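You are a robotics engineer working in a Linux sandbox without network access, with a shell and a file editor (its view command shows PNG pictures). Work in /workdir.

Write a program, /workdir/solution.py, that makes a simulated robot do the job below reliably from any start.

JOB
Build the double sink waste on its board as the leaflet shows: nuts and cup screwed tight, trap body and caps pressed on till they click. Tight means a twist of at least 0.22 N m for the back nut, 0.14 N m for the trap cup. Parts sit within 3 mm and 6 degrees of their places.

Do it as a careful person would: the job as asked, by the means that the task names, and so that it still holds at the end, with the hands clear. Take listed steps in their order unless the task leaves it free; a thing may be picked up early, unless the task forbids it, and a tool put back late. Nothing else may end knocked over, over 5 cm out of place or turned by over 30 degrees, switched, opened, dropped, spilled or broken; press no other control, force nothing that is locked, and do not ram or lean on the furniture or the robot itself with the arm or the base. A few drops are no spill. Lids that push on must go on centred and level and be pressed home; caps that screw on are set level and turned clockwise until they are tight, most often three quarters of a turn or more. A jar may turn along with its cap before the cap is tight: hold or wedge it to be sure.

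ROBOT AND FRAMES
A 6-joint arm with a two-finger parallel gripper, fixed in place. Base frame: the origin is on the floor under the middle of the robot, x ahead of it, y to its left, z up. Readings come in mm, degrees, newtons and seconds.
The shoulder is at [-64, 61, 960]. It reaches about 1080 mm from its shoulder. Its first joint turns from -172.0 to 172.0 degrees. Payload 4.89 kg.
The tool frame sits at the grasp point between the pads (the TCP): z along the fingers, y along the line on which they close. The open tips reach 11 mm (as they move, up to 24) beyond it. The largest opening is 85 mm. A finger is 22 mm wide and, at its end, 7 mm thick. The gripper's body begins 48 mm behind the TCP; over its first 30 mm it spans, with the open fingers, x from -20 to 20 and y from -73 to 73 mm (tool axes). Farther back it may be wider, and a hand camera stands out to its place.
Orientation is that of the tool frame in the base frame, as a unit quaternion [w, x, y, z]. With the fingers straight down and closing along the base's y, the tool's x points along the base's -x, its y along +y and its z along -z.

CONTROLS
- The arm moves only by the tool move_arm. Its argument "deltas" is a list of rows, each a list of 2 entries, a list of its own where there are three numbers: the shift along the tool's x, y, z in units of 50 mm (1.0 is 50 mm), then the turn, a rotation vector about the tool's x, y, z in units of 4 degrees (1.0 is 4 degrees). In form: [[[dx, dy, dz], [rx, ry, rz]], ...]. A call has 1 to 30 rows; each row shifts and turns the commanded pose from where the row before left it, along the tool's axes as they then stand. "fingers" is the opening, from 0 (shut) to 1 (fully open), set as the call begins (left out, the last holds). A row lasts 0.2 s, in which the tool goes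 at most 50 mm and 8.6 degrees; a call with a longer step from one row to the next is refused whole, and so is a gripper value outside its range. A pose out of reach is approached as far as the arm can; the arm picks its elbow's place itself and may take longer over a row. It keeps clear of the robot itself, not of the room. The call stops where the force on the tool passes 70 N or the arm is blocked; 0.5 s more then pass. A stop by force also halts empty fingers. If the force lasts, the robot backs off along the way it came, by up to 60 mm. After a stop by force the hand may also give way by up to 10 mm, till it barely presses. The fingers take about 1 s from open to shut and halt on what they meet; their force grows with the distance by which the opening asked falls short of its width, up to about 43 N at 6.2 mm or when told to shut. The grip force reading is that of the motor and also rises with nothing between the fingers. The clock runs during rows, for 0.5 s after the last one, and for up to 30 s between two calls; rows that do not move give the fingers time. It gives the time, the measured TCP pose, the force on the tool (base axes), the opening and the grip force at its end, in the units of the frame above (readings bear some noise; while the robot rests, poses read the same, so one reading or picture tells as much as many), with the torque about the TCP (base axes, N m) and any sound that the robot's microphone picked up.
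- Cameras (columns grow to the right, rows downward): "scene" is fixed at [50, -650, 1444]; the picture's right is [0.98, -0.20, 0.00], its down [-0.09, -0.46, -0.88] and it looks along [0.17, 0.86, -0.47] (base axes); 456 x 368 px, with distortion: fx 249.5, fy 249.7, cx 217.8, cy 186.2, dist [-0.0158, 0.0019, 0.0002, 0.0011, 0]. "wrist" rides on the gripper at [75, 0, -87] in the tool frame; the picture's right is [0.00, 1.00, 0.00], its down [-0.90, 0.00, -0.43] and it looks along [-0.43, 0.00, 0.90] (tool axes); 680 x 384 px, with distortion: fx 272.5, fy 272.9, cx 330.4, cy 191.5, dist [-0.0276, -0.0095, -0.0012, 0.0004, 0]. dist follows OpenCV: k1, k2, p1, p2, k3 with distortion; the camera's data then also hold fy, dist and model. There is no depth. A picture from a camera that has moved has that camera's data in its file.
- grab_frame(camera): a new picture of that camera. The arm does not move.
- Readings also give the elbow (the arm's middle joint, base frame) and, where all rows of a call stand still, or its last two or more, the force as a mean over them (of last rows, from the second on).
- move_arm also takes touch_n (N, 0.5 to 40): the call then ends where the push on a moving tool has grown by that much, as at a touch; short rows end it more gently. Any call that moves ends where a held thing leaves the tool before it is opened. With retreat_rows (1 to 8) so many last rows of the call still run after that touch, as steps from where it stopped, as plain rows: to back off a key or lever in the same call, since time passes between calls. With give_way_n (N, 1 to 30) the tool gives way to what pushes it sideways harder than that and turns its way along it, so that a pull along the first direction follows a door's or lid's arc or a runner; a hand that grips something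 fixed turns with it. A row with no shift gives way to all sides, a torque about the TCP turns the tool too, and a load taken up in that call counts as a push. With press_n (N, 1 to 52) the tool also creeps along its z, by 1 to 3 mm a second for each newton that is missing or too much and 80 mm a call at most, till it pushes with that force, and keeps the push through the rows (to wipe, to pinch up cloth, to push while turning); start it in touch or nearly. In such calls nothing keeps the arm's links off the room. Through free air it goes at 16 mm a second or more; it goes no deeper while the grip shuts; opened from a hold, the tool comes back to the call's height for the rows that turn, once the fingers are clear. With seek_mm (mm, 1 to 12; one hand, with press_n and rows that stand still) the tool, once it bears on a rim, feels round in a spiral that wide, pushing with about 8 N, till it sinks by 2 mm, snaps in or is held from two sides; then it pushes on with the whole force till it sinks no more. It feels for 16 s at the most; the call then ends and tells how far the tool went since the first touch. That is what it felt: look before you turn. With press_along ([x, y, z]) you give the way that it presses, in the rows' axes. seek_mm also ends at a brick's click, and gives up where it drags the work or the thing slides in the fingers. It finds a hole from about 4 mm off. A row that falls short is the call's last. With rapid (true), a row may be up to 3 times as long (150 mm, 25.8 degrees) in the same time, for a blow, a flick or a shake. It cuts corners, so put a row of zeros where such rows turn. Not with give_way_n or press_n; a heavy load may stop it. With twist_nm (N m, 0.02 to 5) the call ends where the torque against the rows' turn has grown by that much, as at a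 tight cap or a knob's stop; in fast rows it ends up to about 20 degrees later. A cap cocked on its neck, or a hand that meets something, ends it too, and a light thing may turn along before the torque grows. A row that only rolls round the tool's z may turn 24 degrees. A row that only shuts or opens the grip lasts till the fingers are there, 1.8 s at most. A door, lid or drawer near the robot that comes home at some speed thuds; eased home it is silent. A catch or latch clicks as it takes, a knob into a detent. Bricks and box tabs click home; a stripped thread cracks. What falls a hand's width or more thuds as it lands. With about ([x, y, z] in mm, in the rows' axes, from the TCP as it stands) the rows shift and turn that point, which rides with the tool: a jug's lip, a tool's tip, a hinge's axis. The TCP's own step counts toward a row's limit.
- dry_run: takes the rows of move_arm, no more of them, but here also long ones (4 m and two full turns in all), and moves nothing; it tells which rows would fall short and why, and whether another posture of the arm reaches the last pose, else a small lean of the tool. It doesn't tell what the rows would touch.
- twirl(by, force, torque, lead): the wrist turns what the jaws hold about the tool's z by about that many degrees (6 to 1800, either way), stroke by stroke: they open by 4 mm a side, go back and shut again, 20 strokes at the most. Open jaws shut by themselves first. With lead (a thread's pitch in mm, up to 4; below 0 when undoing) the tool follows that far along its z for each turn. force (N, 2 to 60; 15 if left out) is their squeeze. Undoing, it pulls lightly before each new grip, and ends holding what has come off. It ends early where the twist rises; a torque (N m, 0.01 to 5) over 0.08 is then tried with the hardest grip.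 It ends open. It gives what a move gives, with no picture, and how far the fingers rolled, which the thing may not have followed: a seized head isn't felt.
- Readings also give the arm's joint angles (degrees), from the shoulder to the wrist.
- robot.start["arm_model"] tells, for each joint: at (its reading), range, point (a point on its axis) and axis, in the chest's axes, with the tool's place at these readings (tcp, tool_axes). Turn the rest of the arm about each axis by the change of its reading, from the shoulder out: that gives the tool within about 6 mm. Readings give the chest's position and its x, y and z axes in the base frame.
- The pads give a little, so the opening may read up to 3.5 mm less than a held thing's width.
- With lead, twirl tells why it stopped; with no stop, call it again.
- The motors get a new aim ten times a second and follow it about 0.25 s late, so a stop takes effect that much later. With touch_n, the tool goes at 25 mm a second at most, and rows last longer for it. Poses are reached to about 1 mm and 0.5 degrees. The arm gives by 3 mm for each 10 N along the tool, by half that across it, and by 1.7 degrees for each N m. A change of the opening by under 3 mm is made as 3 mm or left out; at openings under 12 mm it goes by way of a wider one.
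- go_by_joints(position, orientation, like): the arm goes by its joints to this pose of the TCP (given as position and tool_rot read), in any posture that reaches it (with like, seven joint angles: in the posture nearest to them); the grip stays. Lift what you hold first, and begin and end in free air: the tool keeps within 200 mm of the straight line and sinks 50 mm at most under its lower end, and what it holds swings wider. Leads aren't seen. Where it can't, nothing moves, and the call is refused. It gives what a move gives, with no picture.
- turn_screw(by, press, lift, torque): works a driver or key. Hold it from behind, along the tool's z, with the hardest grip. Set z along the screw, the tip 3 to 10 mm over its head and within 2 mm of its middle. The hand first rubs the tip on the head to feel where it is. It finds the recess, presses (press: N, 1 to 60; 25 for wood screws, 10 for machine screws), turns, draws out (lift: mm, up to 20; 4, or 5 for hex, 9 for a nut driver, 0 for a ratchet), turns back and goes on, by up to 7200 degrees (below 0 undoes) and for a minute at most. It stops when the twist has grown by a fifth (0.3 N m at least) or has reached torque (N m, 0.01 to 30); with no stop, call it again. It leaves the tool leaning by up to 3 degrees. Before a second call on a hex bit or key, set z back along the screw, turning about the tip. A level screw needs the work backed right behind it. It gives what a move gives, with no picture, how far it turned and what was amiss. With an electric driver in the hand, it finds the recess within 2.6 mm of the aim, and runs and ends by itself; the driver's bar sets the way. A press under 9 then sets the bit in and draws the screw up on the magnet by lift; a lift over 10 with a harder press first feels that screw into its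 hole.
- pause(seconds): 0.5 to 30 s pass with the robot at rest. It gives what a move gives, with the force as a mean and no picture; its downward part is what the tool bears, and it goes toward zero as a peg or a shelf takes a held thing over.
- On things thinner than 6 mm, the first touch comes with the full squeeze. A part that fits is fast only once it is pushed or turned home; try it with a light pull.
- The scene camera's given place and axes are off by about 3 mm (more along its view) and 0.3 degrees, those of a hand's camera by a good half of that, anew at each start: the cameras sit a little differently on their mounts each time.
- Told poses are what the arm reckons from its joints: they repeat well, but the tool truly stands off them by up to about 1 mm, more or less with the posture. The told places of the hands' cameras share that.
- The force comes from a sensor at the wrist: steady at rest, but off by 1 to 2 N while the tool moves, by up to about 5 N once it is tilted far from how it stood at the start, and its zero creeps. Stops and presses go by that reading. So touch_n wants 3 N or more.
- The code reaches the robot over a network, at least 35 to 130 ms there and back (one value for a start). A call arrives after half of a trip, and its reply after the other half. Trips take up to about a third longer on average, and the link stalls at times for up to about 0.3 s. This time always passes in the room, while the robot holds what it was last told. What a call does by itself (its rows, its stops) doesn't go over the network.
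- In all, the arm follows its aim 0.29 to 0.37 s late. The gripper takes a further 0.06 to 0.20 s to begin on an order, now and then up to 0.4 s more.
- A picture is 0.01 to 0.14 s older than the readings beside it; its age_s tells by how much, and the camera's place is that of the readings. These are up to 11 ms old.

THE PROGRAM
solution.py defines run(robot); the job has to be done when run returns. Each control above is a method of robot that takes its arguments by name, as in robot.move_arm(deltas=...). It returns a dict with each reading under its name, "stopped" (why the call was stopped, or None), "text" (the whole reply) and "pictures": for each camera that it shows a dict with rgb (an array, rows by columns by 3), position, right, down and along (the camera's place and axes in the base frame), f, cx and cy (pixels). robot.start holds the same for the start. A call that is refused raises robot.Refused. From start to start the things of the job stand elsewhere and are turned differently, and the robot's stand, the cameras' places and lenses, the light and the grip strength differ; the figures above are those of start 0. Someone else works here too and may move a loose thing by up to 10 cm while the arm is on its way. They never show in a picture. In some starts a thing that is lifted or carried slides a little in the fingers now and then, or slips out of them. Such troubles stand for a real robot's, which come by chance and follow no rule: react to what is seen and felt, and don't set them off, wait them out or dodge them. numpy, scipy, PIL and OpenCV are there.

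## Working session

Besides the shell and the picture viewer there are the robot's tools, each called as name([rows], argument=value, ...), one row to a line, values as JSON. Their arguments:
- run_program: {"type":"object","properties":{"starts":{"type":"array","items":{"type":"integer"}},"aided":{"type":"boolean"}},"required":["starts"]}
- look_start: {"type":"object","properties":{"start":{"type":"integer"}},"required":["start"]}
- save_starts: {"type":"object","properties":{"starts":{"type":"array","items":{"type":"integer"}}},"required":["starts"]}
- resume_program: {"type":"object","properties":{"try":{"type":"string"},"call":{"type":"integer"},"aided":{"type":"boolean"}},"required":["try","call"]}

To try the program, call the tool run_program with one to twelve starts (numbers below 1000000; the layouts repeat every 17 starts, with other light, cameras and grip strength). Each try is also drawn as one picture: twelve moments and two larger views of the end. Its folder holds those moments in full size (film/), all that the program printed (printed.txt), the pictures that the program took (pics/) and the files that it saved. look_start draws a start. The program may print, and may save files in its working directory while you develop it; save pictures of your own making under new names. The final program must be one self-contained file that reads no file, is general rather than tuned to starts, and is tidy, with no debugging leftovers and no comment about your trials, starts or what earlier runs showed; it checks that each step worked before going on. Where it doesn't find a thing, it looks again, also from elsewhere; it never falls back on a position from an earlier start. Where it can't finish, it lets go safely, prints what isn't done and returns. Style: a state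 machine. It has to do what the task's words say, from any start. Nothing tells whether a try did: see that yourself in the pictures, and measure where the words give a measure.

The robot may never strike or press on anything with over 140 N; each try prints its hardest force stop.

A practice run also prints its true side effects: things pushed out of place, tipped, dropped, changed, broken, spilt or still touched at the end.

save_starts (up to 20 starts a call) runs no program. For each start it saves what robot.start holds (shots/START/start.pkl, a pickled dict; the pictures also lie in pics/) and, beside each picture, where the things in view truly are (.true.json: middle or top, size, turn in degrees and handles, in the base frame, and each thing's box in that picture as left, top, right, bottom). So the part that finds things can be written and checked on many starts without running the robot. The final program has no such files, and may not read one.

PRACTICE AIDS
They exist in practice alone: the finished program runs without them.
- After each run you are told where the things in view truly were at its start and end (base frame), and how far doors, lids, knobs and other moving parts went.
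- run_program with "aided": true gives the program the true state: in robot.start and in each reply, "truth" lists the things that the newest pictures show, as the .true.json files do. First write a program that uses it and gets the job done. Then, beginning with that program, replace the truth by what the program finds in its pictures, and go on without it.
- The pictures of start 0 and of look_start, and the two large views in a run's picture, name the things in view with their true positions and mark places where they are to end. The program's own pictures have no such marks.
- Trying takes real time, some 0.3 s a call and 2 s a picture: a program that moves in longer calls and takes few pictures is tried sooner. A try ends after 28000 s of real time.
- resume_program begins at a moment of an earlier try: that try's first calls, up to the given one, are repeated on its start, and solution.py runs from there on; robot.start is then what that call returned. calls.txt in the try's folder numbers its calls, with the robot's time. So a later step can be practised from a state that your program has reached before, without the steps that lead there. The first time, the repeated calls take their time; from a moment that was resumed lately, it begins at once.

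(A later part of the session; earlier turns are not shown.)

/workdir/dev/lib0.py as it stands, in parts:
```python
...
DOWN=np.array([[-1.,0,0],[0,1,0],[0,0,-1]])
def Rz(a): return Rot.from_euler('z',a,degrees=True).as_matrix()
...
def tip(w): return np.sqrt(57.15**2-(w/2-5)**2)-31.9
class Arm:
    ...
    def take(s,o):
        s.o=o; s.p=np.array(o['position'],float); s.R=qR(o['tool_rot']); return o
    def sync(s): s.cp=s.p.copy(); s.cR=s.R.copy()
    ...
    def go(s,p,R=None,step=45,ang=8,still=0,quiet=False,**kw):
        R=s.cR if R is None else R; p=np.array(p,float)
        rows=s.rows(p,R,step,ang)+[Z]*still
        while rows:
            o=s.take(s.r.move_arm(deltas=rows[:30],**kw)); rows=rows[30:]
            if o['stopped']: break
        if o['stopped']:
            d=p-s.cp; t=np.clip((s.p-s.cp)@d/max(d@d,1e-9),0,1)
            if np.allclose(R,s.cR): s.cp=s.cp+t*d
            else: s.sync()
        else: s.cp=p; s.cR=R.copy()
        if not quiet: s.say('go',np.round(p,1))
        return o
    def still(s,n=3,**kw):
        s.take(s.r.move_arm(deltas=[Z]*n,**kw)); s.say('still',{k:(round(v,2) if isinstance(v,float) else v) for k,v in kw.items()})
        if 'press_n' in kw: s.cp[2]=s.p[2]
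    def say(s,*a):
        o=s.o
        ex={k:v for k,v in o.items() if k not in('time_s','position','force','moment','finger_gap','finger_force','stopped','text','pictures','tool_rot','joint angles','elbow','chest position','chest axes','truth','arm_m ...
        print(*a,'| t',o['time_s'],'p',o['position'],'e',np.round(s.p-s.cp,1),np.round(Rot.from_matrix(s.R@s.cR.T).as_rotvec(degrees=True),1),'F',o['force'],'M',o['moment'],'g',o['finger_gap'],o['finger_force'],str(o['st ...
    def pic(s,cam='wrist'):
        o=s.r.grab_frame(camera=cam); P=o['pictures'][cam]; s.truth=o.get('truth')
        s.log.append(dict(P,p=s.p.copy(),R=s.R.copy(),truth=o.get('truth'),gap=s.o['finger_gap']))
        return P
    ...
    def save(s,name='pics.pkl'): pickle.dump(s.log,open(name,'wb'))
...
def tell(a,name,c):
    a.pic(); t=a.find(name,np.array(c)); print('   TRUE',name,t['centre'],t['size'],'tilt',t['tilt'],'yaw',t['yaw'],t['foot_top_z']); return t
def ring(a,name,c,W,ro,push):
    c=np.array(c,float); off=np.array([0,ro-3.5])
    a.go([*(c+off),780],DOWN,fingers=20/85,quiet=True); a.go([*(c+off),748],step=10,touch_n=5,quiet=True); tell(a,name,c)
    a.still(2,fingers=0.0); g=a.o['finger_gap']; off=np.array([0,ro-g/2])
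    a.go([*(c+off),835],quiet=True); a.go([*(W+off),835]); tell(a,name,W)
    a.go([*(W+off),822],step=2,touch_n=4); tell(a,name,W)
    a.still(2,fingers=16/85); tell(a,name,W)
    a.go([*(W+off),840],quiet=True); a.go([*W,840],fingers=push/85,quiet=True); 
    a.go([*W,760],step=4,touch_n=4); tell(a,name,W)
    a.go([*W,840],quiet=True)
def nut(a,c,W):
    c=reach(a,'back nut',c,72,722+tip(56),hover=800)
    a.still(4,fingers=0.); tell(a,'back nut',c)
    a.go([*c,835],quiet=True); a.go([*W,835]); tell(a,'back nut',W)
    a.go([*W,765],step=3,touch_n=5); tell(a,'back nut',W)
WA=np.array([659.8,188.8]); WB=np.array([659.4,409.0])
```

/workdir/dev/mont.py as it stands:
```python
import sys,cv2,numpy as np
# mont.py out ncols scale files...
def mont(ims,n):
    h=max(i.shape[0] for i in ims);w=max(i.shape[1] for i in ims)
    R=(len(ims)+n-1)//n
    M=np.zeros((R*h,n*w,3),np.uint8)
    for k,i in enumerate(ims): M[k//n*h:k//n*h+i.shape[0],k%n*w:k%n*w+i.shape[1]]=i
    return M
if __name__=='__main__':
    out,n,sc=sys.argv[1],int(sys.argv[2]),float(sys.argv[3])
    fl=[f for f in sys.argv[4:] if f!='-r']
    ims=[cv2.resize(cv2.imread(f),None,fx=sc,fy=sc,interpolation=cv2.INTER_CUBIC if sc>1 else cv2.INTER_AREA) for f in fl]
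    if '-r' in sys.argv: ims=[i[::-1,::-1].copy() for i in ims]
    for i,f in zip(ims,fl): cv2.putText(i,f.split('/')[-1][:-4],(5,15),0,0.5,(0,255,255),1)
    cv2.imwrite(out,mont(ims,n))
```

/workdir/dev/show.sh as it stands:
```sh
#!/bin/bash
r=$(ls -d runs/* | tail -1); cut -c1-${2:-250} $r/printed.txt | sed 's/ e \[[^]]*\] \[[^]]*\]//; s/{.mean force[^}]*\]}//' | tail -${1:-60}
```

run_program(starts=[2], aided=true)

```text
start 2: the program ran to its end; ended at 96 s after 58 calls; force stops 0; side effects: waste nut2 is still touched; picture: runs/008_start2/film.png
truly, at the start (base frame, mm): twin pipe middle [769.0, 387.0, 766.0], turned -85.0 degrees; gasket middle [553.0, 630.0, 724.0], turned -88.0 degrees; seal ring middle [569.0, 547.0, 724.0], turned -173.0 degrees; gasket middle [553.0, -62.0, 724.0], turned -94.0 degrees; seal ring middle [572.0, 93.0, 724.0], turned -67.0 degrees; dip tube middle [786.0, -50.0, 743.0], turned 33.0 degrees; back nut middle [512.0, 464.0, 727.0], turned 163.0 degrees; blanking cap middle [560.0, 312.0, 729.0], turned 20.0 degrees; back nut middle [531.0, 211.0, 727.0], turned -86.0 degrees; blanking cap middle [533.0, 385.0, 729.0], turned -99.0 degrees; trap body middle [754.0, 635.0, 754.0], turned -121.0 degrees; trap cup middle [669.0, -79.0, 744.0], turned -149.0 degrees; leaflet middle [924.0, 213.0, 853.0], turned -89.0 degrees
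truly, at the end (base frame, mm): twin pipe middle [769.0, 387.0, 766.0], turned -85.0 degrees; gasket middle [660.0, 409.0, 764.0], turned -86.0 degrees; seal ring middle [569.0, 547.0, 724.0], turned -173.0 degrees; gasket middle [535.0, -24.0, 724.0], turned -100.0 degrees; seal ring middle [572.0, 93.0, 724.0], turned -67.0 degrees; dip tube middle [786.0, -50.0, 743.0], turned 33.0 degrees; back nut middle [512.0, 464.0, 727.0], turned 163.0 degrees; blanking cap middle [560.0, 312.0, 729.0], turned 20.0 degrees; back nut middle [663.0, 187.0, 774.0], turned 123.0 degrees; blanking cap middle [533.0, 385.0, 729.0], turned -99.0 degrees; trap body middle [754.0, 635.0, 754.0], turned -121.0 degrees; trap cup middle [669.0, -79.0, 744.0], turned -149.0 degrees; leaflet middle [924.0, 213.0, 853.0], turned -89.0 degrees
e 
   TRUE gasket [660.0, 409.0, 764.0] [58.0, 58.0, 8.0] tilt 18 yaw -86.0 [750.0, 777.0]
go [531. 211. 840.] | t 73.7 p [533.4, 206.7, 840.6] e [ 2.4 -4.3  0.6] [ 0.3 -0.1  0. ] F [0.3, 0.0, 0.0] M [-0.01, 0.07, -0.02] g 49.2 0.0  
go [531. 211. 800.] | t 75.4 p [533.7, 206.9, 801.0] e [ 2.7 -4.1  1. ] [0.2 0.  0. ] F [0.0, 0.0, 0.1] M [-0.01, 0.0, 0.0] g 72.0 0.0  
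go [531.  211.  742.4] | t 78.5 p [533.3, 206.9, 743.4] e [ 2.3 -4.1  1. ] [0.2 0.  0. ] F [-0.1, -0.4, 0.4] M [0.04, 0.01, 0.01] g 72.0 0.0  
still {'fingers': 0.0} | t 80.6 p [533.3, 206.9, 743.5] e [ 2.3 -4.1  1.1] [0.2 0.  0. ] F [0.1, -0.4, 0.3] M [0.06, 0.03, 0.0] g 58.0 37.2  {'mean force': [0.15, -0.27, 0.45]}
   TRUE back nut [531.0, 207.0, 727.0] [57.0, 57.0, 15.0] tilt 0 yaw -86.0 [720.0, 735.0]
go [659.8 188.8 835. ] | t 83.6 p [662.7, 184.3, 834.9] e [ 2.9 -4.5 -0.1] [0.3 0.1 0. ] F [0.1, -0.6, 0.1] M [0.07, 0.01, 0.0] g 58.0 37.3  
   TRUE back nut [660.0, 185.0, 819.0] [57.0, 57.0, 15.0] tilt 0 yaw -86.0 [811.0, 826.0]
go [659.8 188.8 765. ] | t 86.4 p [662.7, 185.4, 815.1] e [ 2.9 -3.4  0. ] [0.5 0.  0. ] F [0.1, 1.4, -0.7] M [0.04, 0.05, -0.01] g 58.0 37.2 stopped in row 10: the force on the tool changed by as much as was ask 
   TRUE back nut [660.0, 186.0, 799.0] [57.0, 57.0, 15.0] tilt 0 yaw -86.0 [791.0, 807.0]
go [659.8 188.8 815.1] | t 88.2 p [662.0, 184.6, 810.7] e [ 2.2 -4.2 -4.4] [ 0.2 -0.1 -0. ] F [0.2, 0.0, -0.3] M [-0.01, 0.03, -0.01] g 58.0 37.2  
   TRUE back nut [660.0, 186.0, 795.0] [57.0, 57.0, 15.0] tilt 0 yaw -116.0 [787.0, 802.0]
go [659.8 188.8 810.7] | t 89.9 p [662.4, 184.6, 803.4] e [ 2.6 -4.2 -7.3] [ 0.2 -0.1 -0. ] F [0.2, 0.3, 0.0] M [-0.05, 0.05, 0.01] g 58.0 37.2  
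   TRUE back nut [661.0, 187.0, 788.0] [57.0, 57.0, 15.0] tilt 0 yaw -146.0 [780.0, 795.0]
go [659.8 188.8 803.4] | t 91.7 p [662.3, 184.6, 795.6] e [ 2.5 -4.2 -7.8] [-0.   0.2 -0. ] F [0.3, 0.2, 0.2] M [-0.03, 0.05, -0.01] g 58.0 37.4  
   TRUE back nut [662.0, 187.0, 780.0] [57.0, 57.0, 15.0] tilt 0 yaw -176.0 [772.0, 787.0]
go [659.8 188.8 795.6] | t 93.6 p [662.2, 184.6, 790.2] e [ 2.4 -4.2 -5.4] [0.3 0.2 0. ] F [-0.6, 0.0, 4.7] M [0.05, 0.16, 0.05] g 58.0 37.7  
   TRUE back nut [662.0, 187.0, 774.0] [57.0, 57.0, 15.0] tilt 1 yaw 154.0 [766.0, 782.0]
go [659.8 188.8 790.2] | t 95.4 p [661.8, 185.1, 790.1] e [ 2.  -3.7 -0.1] [ 0.3  0.2 -0.1] F [-3.4, 2.1, 5.4] M [0.11, 0.18, 0.05] g 58.0 37.4  
   TRUE back nut [663.0, 187.0, 774.0] [57.0, 57.0, 15.0] tilt 1 yaw 123.0 [766.0, 782.0]
```

```bash
cd /workdir && dev/show.sh 100 | head -34; python3 dev/mont.py dev/m.png 3 0.8 -r $(ls runs/008_start2/pics/*wrist.png | sed -n '3p;4p;5p;6p;14p;15p')
```

```text
   TRUE gasket [553.0, -62.0, 724.0] [58.0, 58.0, 8.0] tilt 0 yaw -94.0 [720.0, 728.0]
still {'fingers': 0.0} | t 6.5 p [553.0, -35.7, 748.2] F [-0.1, 0.5, 0.6] M [-0.04, 0.01, 0.01] g 8.4 38.0  
go [659.8 213.6 835. ] | t 8.4 p [554.3, -34.0, 834.7] F [-0.2, -0.6, -0.3] M [0.1, -0.02, -0.03] g 0.0 28.2 stopped in row 1: the held thing left the tool; the commanded pose is  
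   TRUE gasket [535.0, -24.0, 724.0] [58.0, 58.0, 8.0] tilt 0 yaw -100.0 [720.0, 728.0]
go [659.8 213.6 822. ] | t 39.6 p [662.6, 209.3, 821.1] F [0.2, -0.6, 0.3] M [0.09, 0.03, -0.01] g 0.0 28.2  
   TRUE gasket [535.0, -24.0, 724.0] [58.0, 58.0, 8.0] tilt 0 yaw -100.0 [720.0, 728.0]
still {'fingers': 0.19} | t 41.4 p [662.7, 209.2, 821.1] F [0.1, -0.4, 0.2] M [0.06, 0.02, -0.01] g 16.1 0.0  
   TRUE gasket [535.0, -24.0, 724.0] [58.0, 58.0, 8.0] tilt 0 yaw -100.0 [720.0, 728.0]
go [659.8 188.8 760. ] | t 46.7 p [662.4, 184.7, 813.2] F [0.0, 1.3, -1.1] M [0.06, 0.04, -0.01] g 49.2 0.1 stopped in row 9: the force on the tool changed by as much as was aske 
   TRUE gasket [535.0, -24.0, 724.0] [58.0, 58.0, 8.0] tilt 0 yaw -100.0 [720.0, 728.0]
go [553. 630. 840.] | t 51.8 p [556.6, 624.4, 841.3] F [0.3, -0.4, -0.2] M [0.05, 0.05, -0.01] g 48.8 0.1  
   TRUE gasket [553.0, 630.0, 724.0] [58.0, 58.0, 8.0] tilt 0 yaw -88.0 [720.0, 728.0]
still {'fingers': 0.0} | t 57.9 p [555.4, 650.8, 749.4] F [0.5, 0.3, 0.5] M [0.02, 0.1, 0.0] g 8.4 37.5  
go [659.4 433.8 835. ] | t 61.1 p [662.4, 429.3, 836.3] F [0.4, 0.0, -0.5] M [-0.02, 0.07, 0.0] g 8.4 37.8  
   TRUE gasket [661.0, 404.0, 811.0] [58.0, 58.0, 8.0] tilt 1 yaw -85.0 [807.0, 815.0]
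go [659.4 433.8 822. ] | t 63.5 p [662.0, 429.7, 822.7] F [0.3, 0.2, 0.8] M [-0.01, 0.04, 0.01] g 8.4 37.8  
   TRUE gasket [661.0, 404.0, 798.0] [58.0, 58.0, 8.0] tilt 1 yaw -85.0 [793.0, 802.0]
still {'fingers': 0.19} | t 65.0 p [662.0, 429.7, 822.7] F [0.1, 0.0, 0.2] M [-0.01, 0.03, 0.0] g 16.1 0.0  
   TRUE gasket [660.0, 409.0, 764.0] [58.0, 58.0, 8.0] tilt 18 yaw -86.0 [750.0, 777.0]
go [659.4 409.  760. ] | t 70.5 p [662.2, 404.8, 812.8] F [-0.1, 1.2, -1.0] M [0.02, 0.02, -0.02] g 49.2 0.8 stopped in row 9: the force on the tool changed by as much as was aske 
   TRUE gasket [660.0, 409.0, 764.0] [58.0, 58.0, 8.0] tilt 18 yaw -86.0 [750.0, 777.0]
go [531. 211. 840.] | t 73.7 p [533.4, 206.7, 840.6] F [0.3, 0.0, 0.0] M [-0.01, 0.07, -0.02] g 49.2 0.0  
go [531. 211. 800.] | t 75.4 p [533.7, 206.9, 801.0] F [0.0, 0.0, 0.1] M [-0.01, 0.0, 0.0] g 72.0 0.0  
go [531.  211.  742.4] | t 78.5 p [533.3, 206.9, 743.4] F [-0.1, -0.4, 0.4] M [0.04, 0.01, 0.01] g 72.0 0.0  
still {'fingers': 0.0} | t 80.6 p [533.3, 206.9, 743.5] F [0.1, -0.4, 0.3] M [0.06, 0.03, 0.0] g 58.0 37.2  
   TRUE back nut [531.0, 207.0, 727.0] [57.0, 57.0, 15.0] tilt 0 yaw -86.0 [720.0, 735.0]
go [659.8 188.8 835. ] | t 83.6 p [662.7, 184.3, 834.9] F [0.1, -0.6, 0.1] M [0.07, 0.01, 0.0] g 58.0 37.3  
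   TRUE back nut [660.0, 185.0, 819.0] [57.0, 57.0, 15.0] tilt 0 yaw -86.0 [811.0, 826.0]
go [659.8 188.8 765. ] | t 86.4 p [662.7, 185.4, 815.1] F [0.1, 1.4, -0.7] M [0.04, 0.05, -0.01] g 58.0 37.2 stopped in row 10: the force on the tool changed by as much as was ask 
   TRUE back nut [660.0, 186.0, 799.0] [57.0, 57.0, 15.0] tilt 0 yaw -86.0 [791.0, 807.0]
go [659.8 188.8 815.1] | t 88.2 p [662.0, 184.6, 810.7] F [0.2, 0.0, -0.3] M [-0.01, 0.03, -0.01] g 58.0 37.2  
   TRUE back nut [660.0, 186.0, 795.0] [57.0, 57.0, 15.0] tilt 0 yaw -116.0 [787.0, 802.0]
go [659.8 188.8 810.7] | t 89.9 p [662.4, 184.6, 803.4] F [0.2, 0.3, 0.0] M [-0.05, 0.05, 0.01] g 58.0 37.2  
   TRUE back nut [661.0, 187.0, 788.0] [57.0, 57.0, 15.0] tilt 0 yaw -146.0 [780.0, 795.0]
```

View /workdir/dev/m.png

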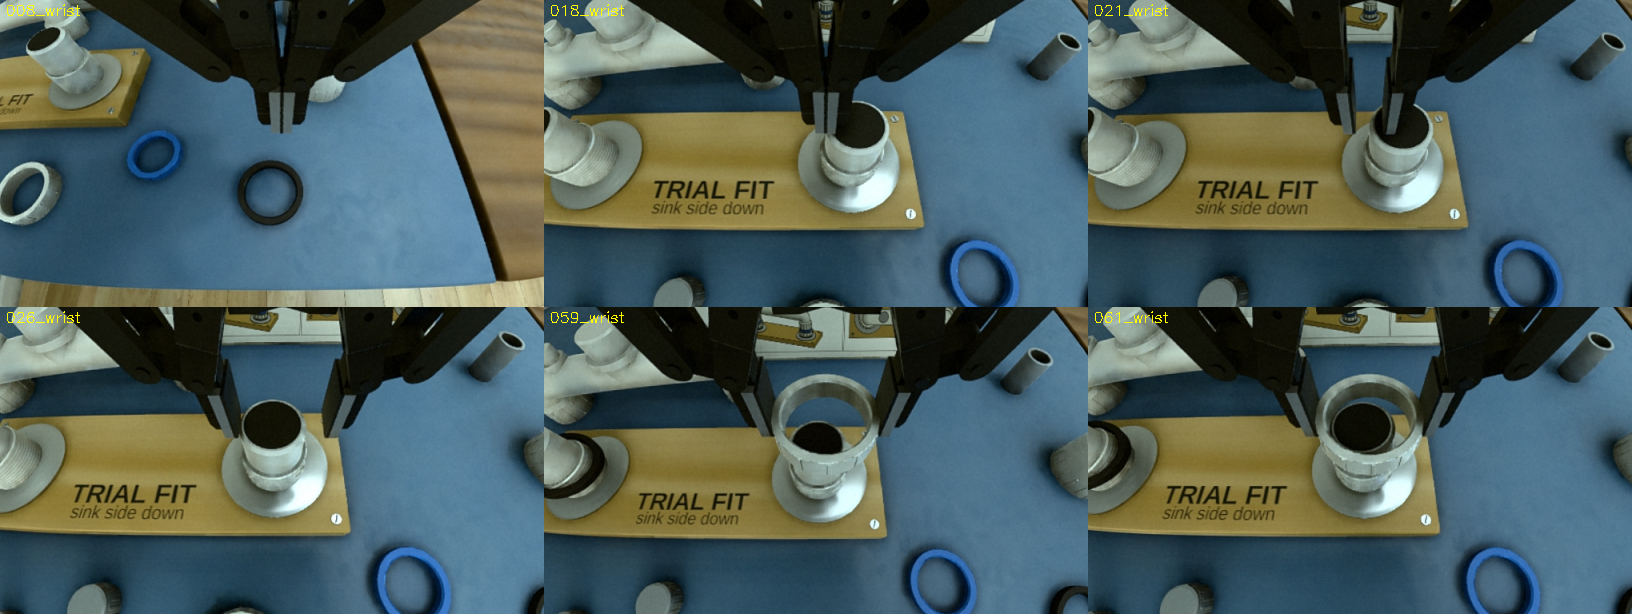

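```bash
cd /workdir && python3 - <<'E'
s=open('dev/lib0.py').read()
s=s.replace("""            if np.allclose(R,s.cR): s.cp=s.cp+t*d
            else: s.sync()
        else: s.cp=p; s.cR=R.copy()
""","""            if np.allclose(R,s.cR,atol=.01) and "row's line" in o['stopped']: s.cp=s.cp+t*d
            else: s.sync()
            print('STOP:',o['stopped'])
        else:
            s.cp=p; s.cR=R.copy()
            if 'press_n' not in kw and np.linalg.norm(o['force'])<2:
                e=s.p-s.cp; s.cp=s.cp+e*(1 if np.linalg.norm(e)>1.5 else .25)
                s.cR=Rot.from_rotvec(.3*Rot.from_matrix(s.R@s.cR.T).as_rotvec()).as_matrix()@s.cR
""").replace("str(o['stopped'] or '')[:70],","")
s=s.replace("R=s.cR if R is None else R; p=","R=getattr(s,'goalR',s.cR) if R is None else R; s.goalR=R; p=")
s=s.replace("WA=np.array([659.8,188.8]); WB=np.array([659.4,409.0])","WA=np.array([660.,189.]); WB=np.array([659.6,409.0])")
s=s.replace("a.go([*W,760],step=4,touch_n=4)","a.go([*W,760],step=4,touch_n=8)")
open('dev/lib0.py','w').write(s)
E
cat dev/lib0.py > solution.py; cat >> solution.py <<'E'
def run(robot):
    a=Arm(robot)
    ring(a,'gasket',[553,-62],WA,29,49)
    a.go([553,630,840])
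    ring(a,'gasket',[553,630],WB,29,49)
    a.go([531,211,840])
    nut(a,[531,211],WA)
    for k in range(5):
        a.go(a.cp,Rz(-30)@a.goalR,ang=7.5,press_n=5,twist_nm=0.3); a.cp[2]=a.p[2]; tell(a,'back nut',WA)
    a.save()
E
```

```text
(no output)
```

run_program(starts=[19], aided=true)

```text
start 19: the program ran to its end; ended at 71 s after 54 calls; force stops 0; side effects: waste nut2 is still touched; picture: runs/009_start19/film.png
truly, at the start (base frame, mm): twin pipe middle [769.0, 387.0, 766.0], turned -85.0 degrees; gasket middle [553.0, 630.0, 724.0], turned -88.0 degrees; seal ring middle [569.0, 547.0, 724.0], turned -173.0 degrees; gasket middle [553.0, -62.0, 724.0], turned -94.0 degrees; seal ring middle [572.0, 93.0, 724.0], turned -67.0 degrees; dip tube middle [786.0, -50.0, 743.0], turned 33.0 degrees; back nut middle [512.0, 464.0, 727.0], turned 163.0 degrees; blanking cap middle [560.0, 312.0, 729.0], turned 20.0 degrees; back nut middle [531.0, 211.0, 727.0], turned -86.0 degrees; blanking cap middle [533.0, 385.0, 729.0], turned -99.0 degrees; trap body middle [754.0, 635.0, 754.0], turned -121.0 degrees; trap cup middle [669.0, -79.0, 744.0], turned -149.0 degrees
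truly, at the end (base frame, mm): twin pipe middle [769.0, 387.0, 766.0], turned -85.0 degrees; gasket middle [660.0, 412.0, 764.0], turned -86.0 degrees; seal ring middle [569.0, 547.0, 724.0], turned -173.0 degrees; gasket middle [660.0, 190.0, 746.0], turned -96.0 degrees; seal ring middle [572.0, 93.0, 724.0], turned -67.0 degrees; dip tube middle [786.0, -50.0, 743.0], turned 33.0 degrees; back nut middle [512.0, 464.0, 727.0], turned 163.0 degrees; blanking cap middle [560.0, 312.0, 729.0], turned 20.0 degrees; back nut middle [660.0, 190.0, 763.0], turned 123.0 degrees; blanking cap middle [533.0, 385.0, 729.0], turned -99.0 degrees; trap body middle [754.0, 635.0, 754.0], turned -121.0 degrees; trap cup middle [669.0, -79.0, 744.0], turned -149.0 degrees; leaflet middle [924.0, 213.0, 853.0], turned -89.0 degrees
. 840.] | t 47.1 p [531.7, 210.9, 840.6] e [ 0.5 -0.1  0.5] [ 0.1 -0.1  0. ] F [0.6, 0.1, -0.3] M [-0.01, 0.07, 0.02] g 48.4 0.0 
go [531. 211. 800.] | t 48.8 p [532.0, 210.9, 800.4] e [ 0.8 -0.1  0.3] [ 0.   0.  -0.1] F [-0.3, 0.0, -0.5] M [-0.01, -0.05, 0.04] g 72.5 0.0 
go [531.  211.  742.4] | t 51.8 p [531.7, 210.4, 742.9] e [ 0.5 -0.4  0.4] [ 0.   0.1 -0.1] F [-0.5, 0.2, -0.1] M [-0.03, -0.08, 0.02] g 72.5 0.0 
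still {'fingers': 0.0} | t 54.1 p [531.7, 210.4, 743.0] e [ 0.5 -0.4  0.5] [0.  0.1 0.3] F [0.3, 0.0, -0.4] M [-0.02, 0.03, 0.02] g 58.1 32.8 {'mean force': [-0.09, 0.22, -0.15]}
   TRUE back nut [531.0, 211.0, 727.0] [57.0, 57.0, 15.0] tilt 0 yaw -86.0 [720.0, 735.0]
go [660. 189. 835.] | t 57.0 p [661.1, 188.9, 834.7] e [ 0.8 -0.1 -0.2] [-0.   0.1  0.2] F [-0.5, 0.4, -0.6] M [-0.08, -0.09, 0.02] g 58.1 32.5 
   TRUE back nut [660.0, 189.0, 819.0] [57.0, 57.0, 15.0] tilt 0 yaw -86.0 [812.0, 827.0]
STOP: stopped in row 22: the force on the tool changed by as much as was asked; the commanded pose now lies on the row's line, as far along as the tool got
go [660. 189. 765.] | t 62.0 p [660.7, 189.5, 780.0] e [ 0.6  0.5 -0. ] [ 0.1 -0.   0.2] F [-0.1, 0.0, 0.5] M [0.05, -0.12, 0.04] g 57.7 32.7 
   TRUE back nut [660.0, 190.0, 764.0] [57.0, 57.0, 15.0] tilt 0 yaw -87.0 [757.0, 772.0]
go [660.1 189.  780. ] | t 63.9 p [660.6, 189.4, 779.8] e [ 0.5  0.4 -0.2] [-0.  -0.1  0.3] F [-1.0, 0.1, 4.3] M [0.09, -0.05, 0.07] g 57.7 32.3 
   TRUE back nut [660.0, 190.0, 764.0] [57.0, 57.0, 15.0] tilt 0 yaw -117.0 [757.0, 772.0]
go [660.1 189.  779.8] | t 65.6 p [660.6, 189.3, 779.6] e [ 0.5  0.3 -0.2] [ 0.1 -0.1  0.4] F [-1.7, 0.0, 4.1] M [-0.02, -0.21, 0.06] g 57.7 31.7 
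   TRUE back nut [660.0, 190.0, 764.0] [57.0, 57.0, 15.0] tilt 0 yaw -147.0 [756.0, 772.0]
go [660.1 189.  779.6] | t 67.3 p [660.5, 189.7, 779.5] e [ 0.4  0.7 -0.1] [ 0.  -0.2  0.5] F [-0.8, 0.6, 2.9] M [-0.09, -0.18, 0.07] g 57.7 31.7 
   TRUE back nut [660.0, 190.0, 764.0] [57.0, 57.0, 15.0] tilt 0 yaw -177.0 [756.0, 771.0]
go [660.1 189.  779.5] | t 69.0 p [660.4, 189.8, 779.2] e [ 0.3  0.8 -0.3] [-0.1 -0.1  0.3] F [-1.6, 0.5, 4.8] M [-0.14, -0.16, 0.05] g 57.7 32.3 
   TRUE back nut [660.0, 190.0, 764.0] [57.0, 57.0, 15.0] tilt 0 yaw 153.0 [756.0, 771.0]
go [660.1 189.  779.2] | t 70.7 p [660.3, 189.9, 779.0] e [ 0.2  0.9 -0.2] [-0.2 -0.1  0.4] F [-0.9, 0.4, 4.3] M [-0.05, 0.03, 0.07] g 57.7 32.5 
   TRUE back nut [660.0, 190.0, 763.0] [57.0, 57.0, 15.0] tilt 0 yaw 123.0 [756.0, 771.0]
```

```bash
cd /workdir && dev/show.sh 100 | head -42; tail -3 runs/009*/calls.txt
```

```text
   TRUE gasket [553.0, -62.0, 724.0] [58.0, 58.0, 8.0] tilt 0 yaw -94.0 [720.0, 728.0]
still {'fingers': 0.0} | t 7.5 p [553.2, -35.6, 747.7] F [-0.3, -0.4, -0.1] M [0.06, -0.05, 0.03] g 8.6 32.7 
go [660.  213.7 835. ] | t 10.8 p [658.9, 214.7, 834.7] F [-0.2, -0.3, -0.3] M [0.03, -0.04, 0.03] g 8.6 33.0 
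   TRUE gasket [659.0, 189.0, 812.0] [58.0, 58.0, 8.0] tilt 0 yaw -94.0 [807.0, 816.0]
go [660.  213.7 822. ] | t 13.2 p [660.9, 213.4, 822.4] F [-0.3, 0.1, 0.0] M [-0.04, -0.05, 0.03] g 8.6 33.0 
   TRUE gasket [661.0, 188.0, 799.0] [58.0, 58.0, 8.0] tilt 0 yaw -94.0 [795.0, 803.0]
still {'fingers': 0.19} | t 14.7 p [660.9, 213.4, 822.4] F [0.0, 0.0, 0.0] M [-0.02, -0.03, 0.03] g 16.4 0.1 
   TRUE gasket [661.0, 191.0, 763.0] [58.0, 58.0, 8.0] tilt 16 yaw -93.0 [748.0, 779.0]
STOP: stopped in row 16: the force on the tool changed by as much as was asked; the commanded pose now lies on the row's line, as far along as the tool got
go [660. 189. 760.] | t 21.1 p [660.8, 188.0, 790.9] F [0.9, -0.7, 1.1] M [-0.12, -0.02, 0.03] g 49.5 1.2 
   TRUE gasket [661.0, 190.0, 763.0] [58.0, 58.0, 8.0] tilt 16 yaw -94.0 [750.0, 777.0]
go [553. 630. 840.] | t 25.4 p [554.2, 630.1, 839.1] F [-0.3, 0.6, -0.3] M [-0.08, -0.04, 0.03] g 49.1 0.1 
   TRUE gasket [553.0, 630.0, 724.0] [58.0, 58.0, 8.0] tilt 0 yaw -88.0 [720.0, 728.0]
still {'fingers': 0.0} | t 30.3 p [553.3, 655.5, 749.0] F [-0.1, 0.1, -0.5] M [-0.02, -0.02, 0.03] g 8.6 33.2 
go [659.6 433.7 835. ] | t 33.5 p [660.1, 434.5, 835.8] F [0.0, 0.3, -0.5] M [-0.06, -0.02, 0.01] g 8.6 32.7 
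   TRUE gasket [659.0, 409.0, 811.0] [58.0, 58.0, 8.0] tilt 0 yaw -88.0 [807.0, 815.0]
go [659.6 433.7 822. ] | t 35.8 p [660.1, 434.2, 822.3] F [0.0, 0.0, 0.1] M [0.0, -0.01, 0.03] g 8.6 32.5 
   TRUE gasket [659.0, 409.0, 797.0] [58.0, 58.0, 8.0] tilt 0 yaw -88.0 [793.0, 802.0]
still {'fingers': 0.19} | t 37.2 p [660.0, 434.2, 822.3] F [-0.1, 0.2, -0.2] M [-0.03, -0.04, 0.03] g 16.4 0.0 
   TRUE gasket [660.0, 412.0, 764.0] [58.0, 58.0, 8.0] tilt 20 yaw -86.0 [749.0, 778.0]
STOP: stopped in row 16: the force on the tool changed by as much as was asked; the commanded pose now lies on the row's line, as far along as the tool got
go [659.6 409.  760. ] | t 43.8 p [660.7, 408.2, 782.8] F [0.8, -1.5, -5.8] M [-0.11, -0.03, 0.07] g 49.5 3.7 
   TRUE gasket [660.0, 412.0, 764.0] [58.0, 58.0, 8.0] tilt 20 yaw -85.0 [750.0, 778.0]
go [531. 211. 840.] | t 47.1 p [531.7, 210.9, 840.6] F [0.6, 0.1, -0.3] M [-0.01, 0.07, 0.02] g 48.4 0.0 
go [531. 211. 800.] | t 48.8 p [532.0, 210.9, 800.4] F [-0.3, 0.0, -0.5] M [-0.01, -0.05, 0.04] g 72.5 0.0 
go [531.  211.  742.4] | t 51.8 p [531.7, 210.4, 742.9] F [-0.5, 0.2, -0.1] M [-0.03, -0.08, 0.02] g 72.5 0.0 
still {'fingers': 0.0} | t 54.1 p [531.7, 210.4, 743.0] F [0.3, 0.0, -0.4] M [-0.02, 0.03, 0.02] g 58.1 32.8 
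   TRUE back nut [531.0, 211.0, 727.0] [57.0, 57.0, 15.0] tilt 0 yaw -86.0 [720.0, 735.0]
go [660. 189. 835.] | t 57.0 p [661.1, 188.9, 834.7] F [-0.5, 0.4, -0.6] M [-0.08, -0.09, 0.02] g 58.1 32.5 
   TRUE back nut [660.0, 189.0, 819.0] [57.0, 57.0, 15.0] tilt 0 yaw -86.0 [812.0, 827.0]
STOP: stopped in row 22: the force on the tool changed by as much as was asked; the commanded pose now lies on the row's line, as far along as the tool got
go [660. 189. 765.] | t 62.0 p [660.7, 189.5, 780.0] F [-0.1, 0.0, 0.5] M [0.05, -0.12, 0.04] g 57.7 32.7 
   TRUE back nut [660.0, 190.0, 764.0] [57.0, 57.0, 15.0] tilt 0 yaw -87.0 [757.0, 772.0]
go [660.1 189.  780. ] | t 63.9 p [660.6, 189.4, 779.8] F [-1.0, 0.1, 4.3] M [0.09, -0.05, 0.07] g 57.7 32.3 
   TRUE back nut [660.0, 190.0, 764.0] [57.0, 57.0, 15.0] tilt 0 yaw -117.0 [757.0, 772.0]
go [660.1 189.  779.8] | t 65.6 p [660.6, 189.3, 779.6] F [-1.7, 0.0, 4.1] M [-0.02, -0.21, 0.06] g 57.7 31.7 
   TRUE back nut [660.0, 190.0, 764.0] [57.0, 57.0, 15.0] tilt 0 yaw -147.0 [756.0, 772.0]
go [660.1 189.  779.6] | t 67.3 p [660.5, 189.7, 779.5] F [-0.8, 0.6, 2.9] M [-0.09, -0.18, 0.07] g 57.7 31.7 
   TRUE back nut [660.0, 190.0, 764.0] [57.0, 57.0, 15.0] tilt 0 yaw -177.0 [756.0, 771.0]
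go [660.1 189.  779.5] | t 69.0 p [660.4, 189.8, 779.2] F [-1.6, 0.5, 4.8] M [-0.14, -0.16, 0.05] g 57.7 32.3 
   TRUE back nut [660.0, 190.0, 764.0] [57.0, 57.0, 15.0] tilt 0 yaw 153.0 [756.0, 771.0]
go [660.1 189.  779.2] | t 70.7 p [660.3, 189.9, 779.0] F [-0.9, 0.4, 4.3] M [-0.05, 0.03, 0.07] g 57.7 32.5 
52 69.1 s grab_frame
53 70.7 s move_arm
54 70.8 s grab_frame
```

```bash
cd /workdir; cat >> dev/lib0.py <<'E'
def fine(a,p,R=None,lead=6):
    p=np.array(p,float)
    a.go(p+[0,0,lead],R,quiet=True); a.go(p+[0,0,lead/2],R,quiet=True)
    e=a.p-a.cp; a.go(p-e,R,step=3,touch_n=5)
def ringA(a,name,c,W,ro,w):
    c=np.array(c,float)
    a.go([*c,790],DOWN,fingers=(2*ro+12)/85,quiet=True); fine(a,[*c,721.5+tip(w)]); tell(a,name,c)
    a.still(3,fingers=w/85)
    a.go([*c,835],quiet=True); a.go([*W,835],quiet=True); 
    fine(a,[*W,798.5+tip(w)]); tell(a,name,W)
    a.still(3,fingers=(2*ro+3)/85); tell(a,name,W)
    a.go([*W,840],quiet=True)
E
cat dev/lib0.py > solution.py; cat >> solution.py <<'E'
def run(robot):
    a=Arm(robot)
    ringA(a,'gasket',[553,-62],WA,29,30)
    a.go([553,630,840],quiet=True)
    ringA(a,'gasket',[553,630],WB,29,30)
    a.go([572,93,840],quiet=True)
    ringA(a,'seal ring',[572,93],WA,25.5,27)
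    a.go([569,547,840],quiet=True)
    ringA(a,'seal ring',[569,547],WB,25.5,27)
    a.save()
E
```

```text
(no output)
```

run_program(starts=[19], aided=true)

```text
start 19: the program ran to its end; ended at 77 s after 63 calls; force stops 0; side effects: none; picture: runs/010_start19/film.png
truly, at the start (base frame, mm): twin pipe middle [769.0, 387.0, 766.0], turned -85.0 degrees; gasket middle [553.0, 630.0, 724.0], turned -88.0 degrees; seal ring middle [569.0, 547.0, 724.0], turned -173.0 degrees; gasket middle [553.0, -62.0, 724.0], turned -94.0 degrees; seal ring middle [572.0, 93.0, 724.0], turned -67.0 degrees; dip tube middle [786.0, -50.0, 743.0], turned 33.0 degrees; back nut middle [512.0, 464.0, 727.0], turned 163.0 degrees; blanking cap middle [560.0, 312.0, 729.0], turned 20.0 degrees; back nut middle [531.0, 211.0, 727.0], turned -86.0 degrees; blanking cap middle [533.0, 385.0, 729.0], turned -99.0 degrees; trap body middle [754.0, 635.0, 754.0], turned -121.0 degrees; trap cup middle [669.0, -79.0, 744.0], turned -149.0 degrees
truly, at the end (base frame, mm): twin pipe middle [769.0, 387.0, 766.0], turned -85.0 degrees; gasket middle [660.0, 408.0, 764.0], turned -86.0 degrees; seal ring middle [573.0, 561.0, 724.0], turned -164.0 degrees; gasket middle [553.0, -62.0, 724.0], turned -93.0 degrees; seal ring middle [660.0, 190.0, 771.0], turned -62.0 degrees; dip tube middle [786.0, -50.0, 743.0], turned 33.0 degrees; back nut middle [512.0, 464.0, 727.0], turned 163.0 degrees; blanking cap middle [560.0, 312.0, 729.0], turned 20.0 degrees; back nut middle [531.0, 211.0, 727.0], turned -86.0 degrees; blanking cap middle [533.0, 385.0, 729.0], turned -99.0 degrees; trap body middle [754.0, 635.0, 754.0], turned -121.0 degrees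; trap cup middle [669.0, -79.0, 744.0], turned -149.0 degrees; leaflet middle [924.0, 213.0, 853.0], turned -89.0 degrees
30.0 p [553.0, 629.7, 747.2] e [ 0.  -0.2  1.7] [0.  0.  0.3] F [-0.6, 0.2, 3.9] M [-0.12, 0.04, 0.0] g 32.0 9.6 {'mean force': [-0.5, 0.71, 2.97]}
go [659.3 409.4 823.1] | t 36.1 p [659.3, 409.5, 822.9] e [-0.   0.1 -0.2] [ 0.2  0.  -0.1] F [-0.2, 0.3, -0.3] M [-0.06, -0.04, 0.02] g 32.0 9.1 
   TRUE gasket [659.0, 410.0, 800.0] [58.0, 58.0, 8.0] tilt 0 yaw -89.0 [795.0, 804.0]
still {'fingers': 0.72} | t 38.0 p [659.4, 409.4, 822.8] e [ 0.1 -0.  -0.3] [ 0.2  0.  -0.1] F [-0.4, 0.3, -0.2] M [-0.05, -0.06, 0.01] g 61.6 0.1 {'mean force': [-0.23, 0.18, -0.02]}
   TRUE gasket [660.0, 408.0, 764.0] [58.0, 58.0, 8.0] tilt 19 yaw -86.0 [750.0, 778.0]
go [572.   92.8 745.8] | t 45.8 p [571.6, 92.4, 745.9] e [-0.3 -0.3  0.1] [ 0.2  0.  -0.1] F [0.2, -0.2, -0.2] M [0.01, 0.0, 0.03] g 61.6 0.1 
   TRUE seal ring [572.0, 93.0, 724.0] [51.0, 51.0, 8.0] tilt 0 yaw -67.0 [720.0, 728.0]
still {'fingers': 0.32} | t 47.7 p [571.7, 92.6, 746.0] e [-0.2 -0.1  0.2] [-0.4  0.  -0.1] F [0.1, 0.0, 0.3] M [-0.02, -0.02, 0.02] g 50.7 33.0 {'mean force': [-0.01, 0.11, 0.1]}
go [659.9 189.1 823.1] | t 55.7 p [660.2, 189.1, 823.1] e [ 0.2 -0.   0. ] [ 0.1 -0.  -0.1] F [0.1, 0.1, -0.2] M [-0.03, 0.01, 0.02] g 50.7 32.9 
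   TRUE seal ring [661.0, 189.0, 801.0] [51.0, 51.0, 8.0] tilt 0 yaw -67.0 [797.0, 805.0]
still {'fingers': 0.64} | t 57.4 p [660.2, 190.2, 823.2] e [0.2 1.1 0.1] [-0.4  0.1 -0.1] F [-0.2, 0.2, -0.4] M [-0.03, -0.03, 0.03] g 53.8 0.0 {'mean force': [-0.09, 0.16, -0.22]}
   TRUE seal ring [660.0, 190.0, 771.0] [51.0, 51.0, 8.0] tilt 0 yaw -62.0 [767.0, 775.0]
go [569.2 547.  746.4] | t 67.0 p [569.2, 546.7, 746.5] e [-0.  -0.2  0.1] [ 0.2  0.  -0.2] F [-0.5, 0.2, 0.1] M [-0.04, -0.08, 0.03] g 63.2 0.0 
   TRUE seal ring [569.0, 547.0, 724.0] [51.0, 51.0, 8.0] tilt 0 yaw -173.0 [720.0, 728.0]
still {'fingers': 0.32} | t 68.3 p [569.4, 547.1, 746.8] e [0.2 0.2 0.4] [-0.2 -0.1 -0. ] F [0.1, 0.3, -0.7] M [-0.05, 0.03, 0.04] g 27.3 0.0 {'mean force': [-0.4, 0.25, 0.95]}
go [659.7 408.5 822.5] | t 74.2 p [659.6, 408.5, 823.0] e [-0.1  0.   0.4] [-0.1 -0.1 -0.1] F [-0.4, 0.2, -0.4] M [-0.05, -0.05, 0.04] g 27.3 0.0 
   TRUE seal ring [573.0, 561.0, 724.0] [51.0, 51.0, 8.0] tilt 0 yaw -164.0 [720.0, 728.0]
still {'fingers': 0.64} | t 76.1 p [659.5, 408.5, 823.0] e [-0.2  0.   0.4] [-0.1 -0.1 -0.1] F [-0.2, 0.3, -0.1] M [-0.07, -0.04, 0.03] g 53.8 0.0 {'mean force': [-0.29, 0.26, -0.34]}
   TRUE seal ring [573.0, 561.0, 724.0] [51.0, 51.0, 8.0] tilt 0 yaw -164.0 [720.0, 728.0]
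```

```bash
cd /workdir; dev/show.sh 100 | head -22; python3 dev/mont.py dev/m.png 4 0.6 -r $(ls runs/010_start19/pics/*wrist.png | sed -n '3p;4p;6p;7p;9p;10p;12p;13p')
```

```text
go [552.7 -61.7 745.7] | t 6.7 p [553.5, -61.2, 746.0] F [-0.3, 0.4, 0.1] M [-0.05, -0.06, 0.01] g 70.6 0.1 
   TRUE gasket [553.0, -62.0, 724.0] [58.0, 58.0, 8.0] tilt 0 yaw -94.0 [720.0, 728.0]
still {'fingers': 0.35} | t 8.8 p [553.7, -59.9, 751.2] F [-1.9, 4.6, 14.2] M [0.36, 0.05, 0.0] g 31.6 4.0 
go [660.  189.1 822.5] | t 15.4 p [659.9, 188.9, 823.0] F [0.0, 0.0, -0.2] M [-0.01, -0.02, 0.03] g 30.4 0.1 
   TRUE gasket [553.0, -62.0, 724.0] [58.0, 58.0, 8.0] tilt 0 yaw -93.0 [720.0, 728.0]
still {'fingers': 0.72} | t 17.5 p [659.8, 188.9, 823.0] F [-0.1, 0.2, 0.1] M [-0.05, -0.04, 0.02] g 61.2 0.1 
   TRUE gasket [553.0, -62.0, 724.0] [58.0, 58.0, 8.0] tilt 0 yaw -93.0 [720.0, 728.0]
go [552.9 629.8 745.6] | t 27.7 p [553.1, 630.0, 745.2] F [0.1, 0.4, 0.2] M [-0.06, 0.02, 0.03] g 70.6 0.0 
   TRUE gasket [553.0, 630.0, 724.0] [58.0, 58.0, 8.0] tilt 0 yaw -88.0 [720.0, 728.0]
still {'fingers': 0.35} | t 30.0 p [553.0, 629.7, 747.2] F [-0.6, 0.2, 3.9] M [-0.12, 0.04, 0.0] g 32.0 9.6 
go [659.3 409.4 823.1] | t 36.1 p [659.3, 409.5, 822.9] F [-0.2, 0.3, -0.3] M [-0.06, -0.04, 0.02] g 32.0 9.1 
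   TRUE gasket [659.0, 410.0, 800.0] [58.0, 58.0, 8.0] tilt 0 yaw -89.0 [795.0, 804.0]
still {'fingers': 0.72} | t 38.0 p [659.4, 409.4, 822.8] F [-0.4, 0.3, -0.2] M [-0.05, -0.06, 0.01] g 61.6 0.1 
   TRUE gasket [660.0, 408.0, 764.0] [58.0, 58.0, 8.0] tilt 19 yaw -86.0 [750.0, 778.0]
go [572.   92.8 745.8] | t 45.8 p [571.6, 92.4, 745.9] F [0.2, -0.2, -0.2] M [0.01, 0.0, 0.03] g 61.6 0.1 
   TRUE seal ring [572.0, 93.0, 724.0] [51.0, 51.0, 8.0] tilt 0 yaw -67.0 [720.0, 728.0]
still {'fingers': 0.32} | t 47.7 p [571.7, 92.6, 746.0] F [0.1, 0.0, 0.3] M [-0.02, -0.02, 0.02] g 50.7 33.0 
go [659.9 189.1 823.1] | t 55.7 p [660.2, 189.1, 823.1] F [0.1, 0.1, -0.2] M [-0.03, 0.01, 0.02] g 50.7 32.9 
   TRUE seal ring [661.0, 189.0, 801.0] [51.0, 51.0, 8.0] tilt 0 yaw -67.0 [797.0, 805.0]
still {'fingers': 0.64} | t 57.4 p [660.2, 190.2, 823.2] F [-0.2, 0.2, -0.4] M [-0.03, -0.03, 0.03] g 53.8 0.0 
   TRUE seal ring [660.0, 190.0, 771.0] [51.0, 51.0, 8.0] tilt 0 yaw -62.0 [767.0, 775.0]
go [569.2 547.  746.4] | t 67.0 p [569.2, 546.7, 746.5] F [-0.5, 0.2, 0.1] M [-0.04, -0.08, 0.03] g 63.2 0.0 
```

View /workdir/dev/m.png

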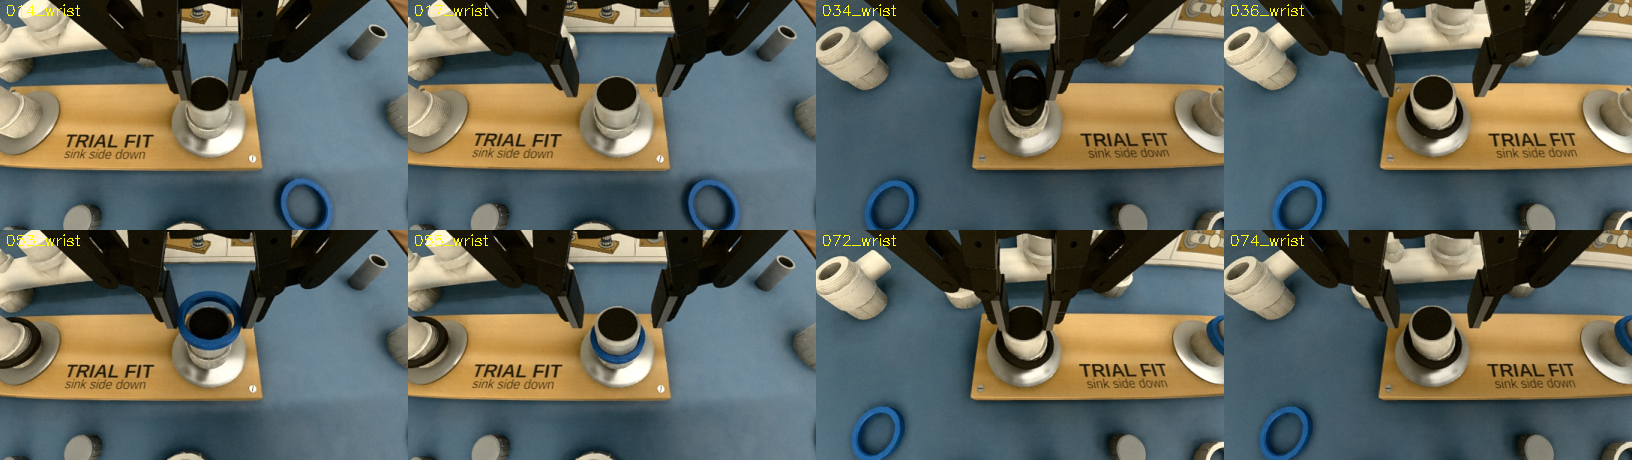

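```bash
cd /workdir && cat >> dev/lib0.py <<'E'
def gasket(a,c,W,bias=(0,0)):
    name='gasket';ro=29
    c=np.array(c,float); off=np.array([0,ro-3.5])
    a.go([*(c+off),780],DOWN,fingers=20/85,quiet=True); a.go([*(c+off),747],step=10,touch_n=5,quiet=True)
    a.still(2,fingers=0.0); g=a.o['finger_gap']; off=np.array([0,ro-g/2])+bias
    a.go([*(c+off),835],quiet=True); a.go([*(W+off),835],quiet=True)
    fine(a,[*(W+off),822.5])
    a.still(2,fingers=16/85); t=tell(a,name,W)
    for yaw in (0,90,45,-45):
        if t['tilt']<3 and t['centre'][2]<750: break
        a.go([*a.cp[:2],832],quiet=True); a.go([*W,832],Rz(yaw)@DOWN,fingers=44/85,quiet=True); a.go([*W,803],step=10,quiet=True)
        a.go([*W,785]-(a.p-a.cp)*[1,1,0],step=3,touch_n=8); t=tell(a,name,W)
    a.go([*a.cp[:2],840],quiet=True); a.go(a.cp,DOWN,quiet=True)
def seal(a,c,W):
    name='seal ring'
    c=np.array(c,float)
    a.go([*c,790],DOWN,fingers=63/85,quiet=True); fine(a,[*c,721.5+tip(51)]); 
    a.still(3,fingers=0)
    a.go([*c,835],quiet=True); a.go([*W,835],quiet=True); 
    fine(a,[*W,798.5+tip(51)]); a.go([*W,780],step=4,touch_n=5); tell(a,name,W)
    a.still(3,fingers=58/85); tell(a,name,W)
    a.go([*W,840],quiet=True)
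E
cat dev/lib0.py > solution.py; cat >> solution.py <<'E'
def run(robot):
    a=Arm(robot)
    gasket(a,[553,-62],WA)
    a.go([553,630,840],quiet=True)
    gasket(a,[553,630],WB)
    for c,W in (([531,211],WA),([512,464],WB)):
        a.go([*c,840],DOWN,quiet=True)
        nut(a,c,W)
        t0=a.o['time_s']
        for k in range(4):
            o=a.take(robot.twirl(by=1080,force=20,torque=0.3,lead=2.5)); a.sync(); print(o['text']); tell(a,'back nut',W); a.pic()
            if o['stopped']: break
        a.still(3,fingers=70/85)
        a.go([*W,840],quiet=True)
    a.save()
E
```

```text
(no output)
```

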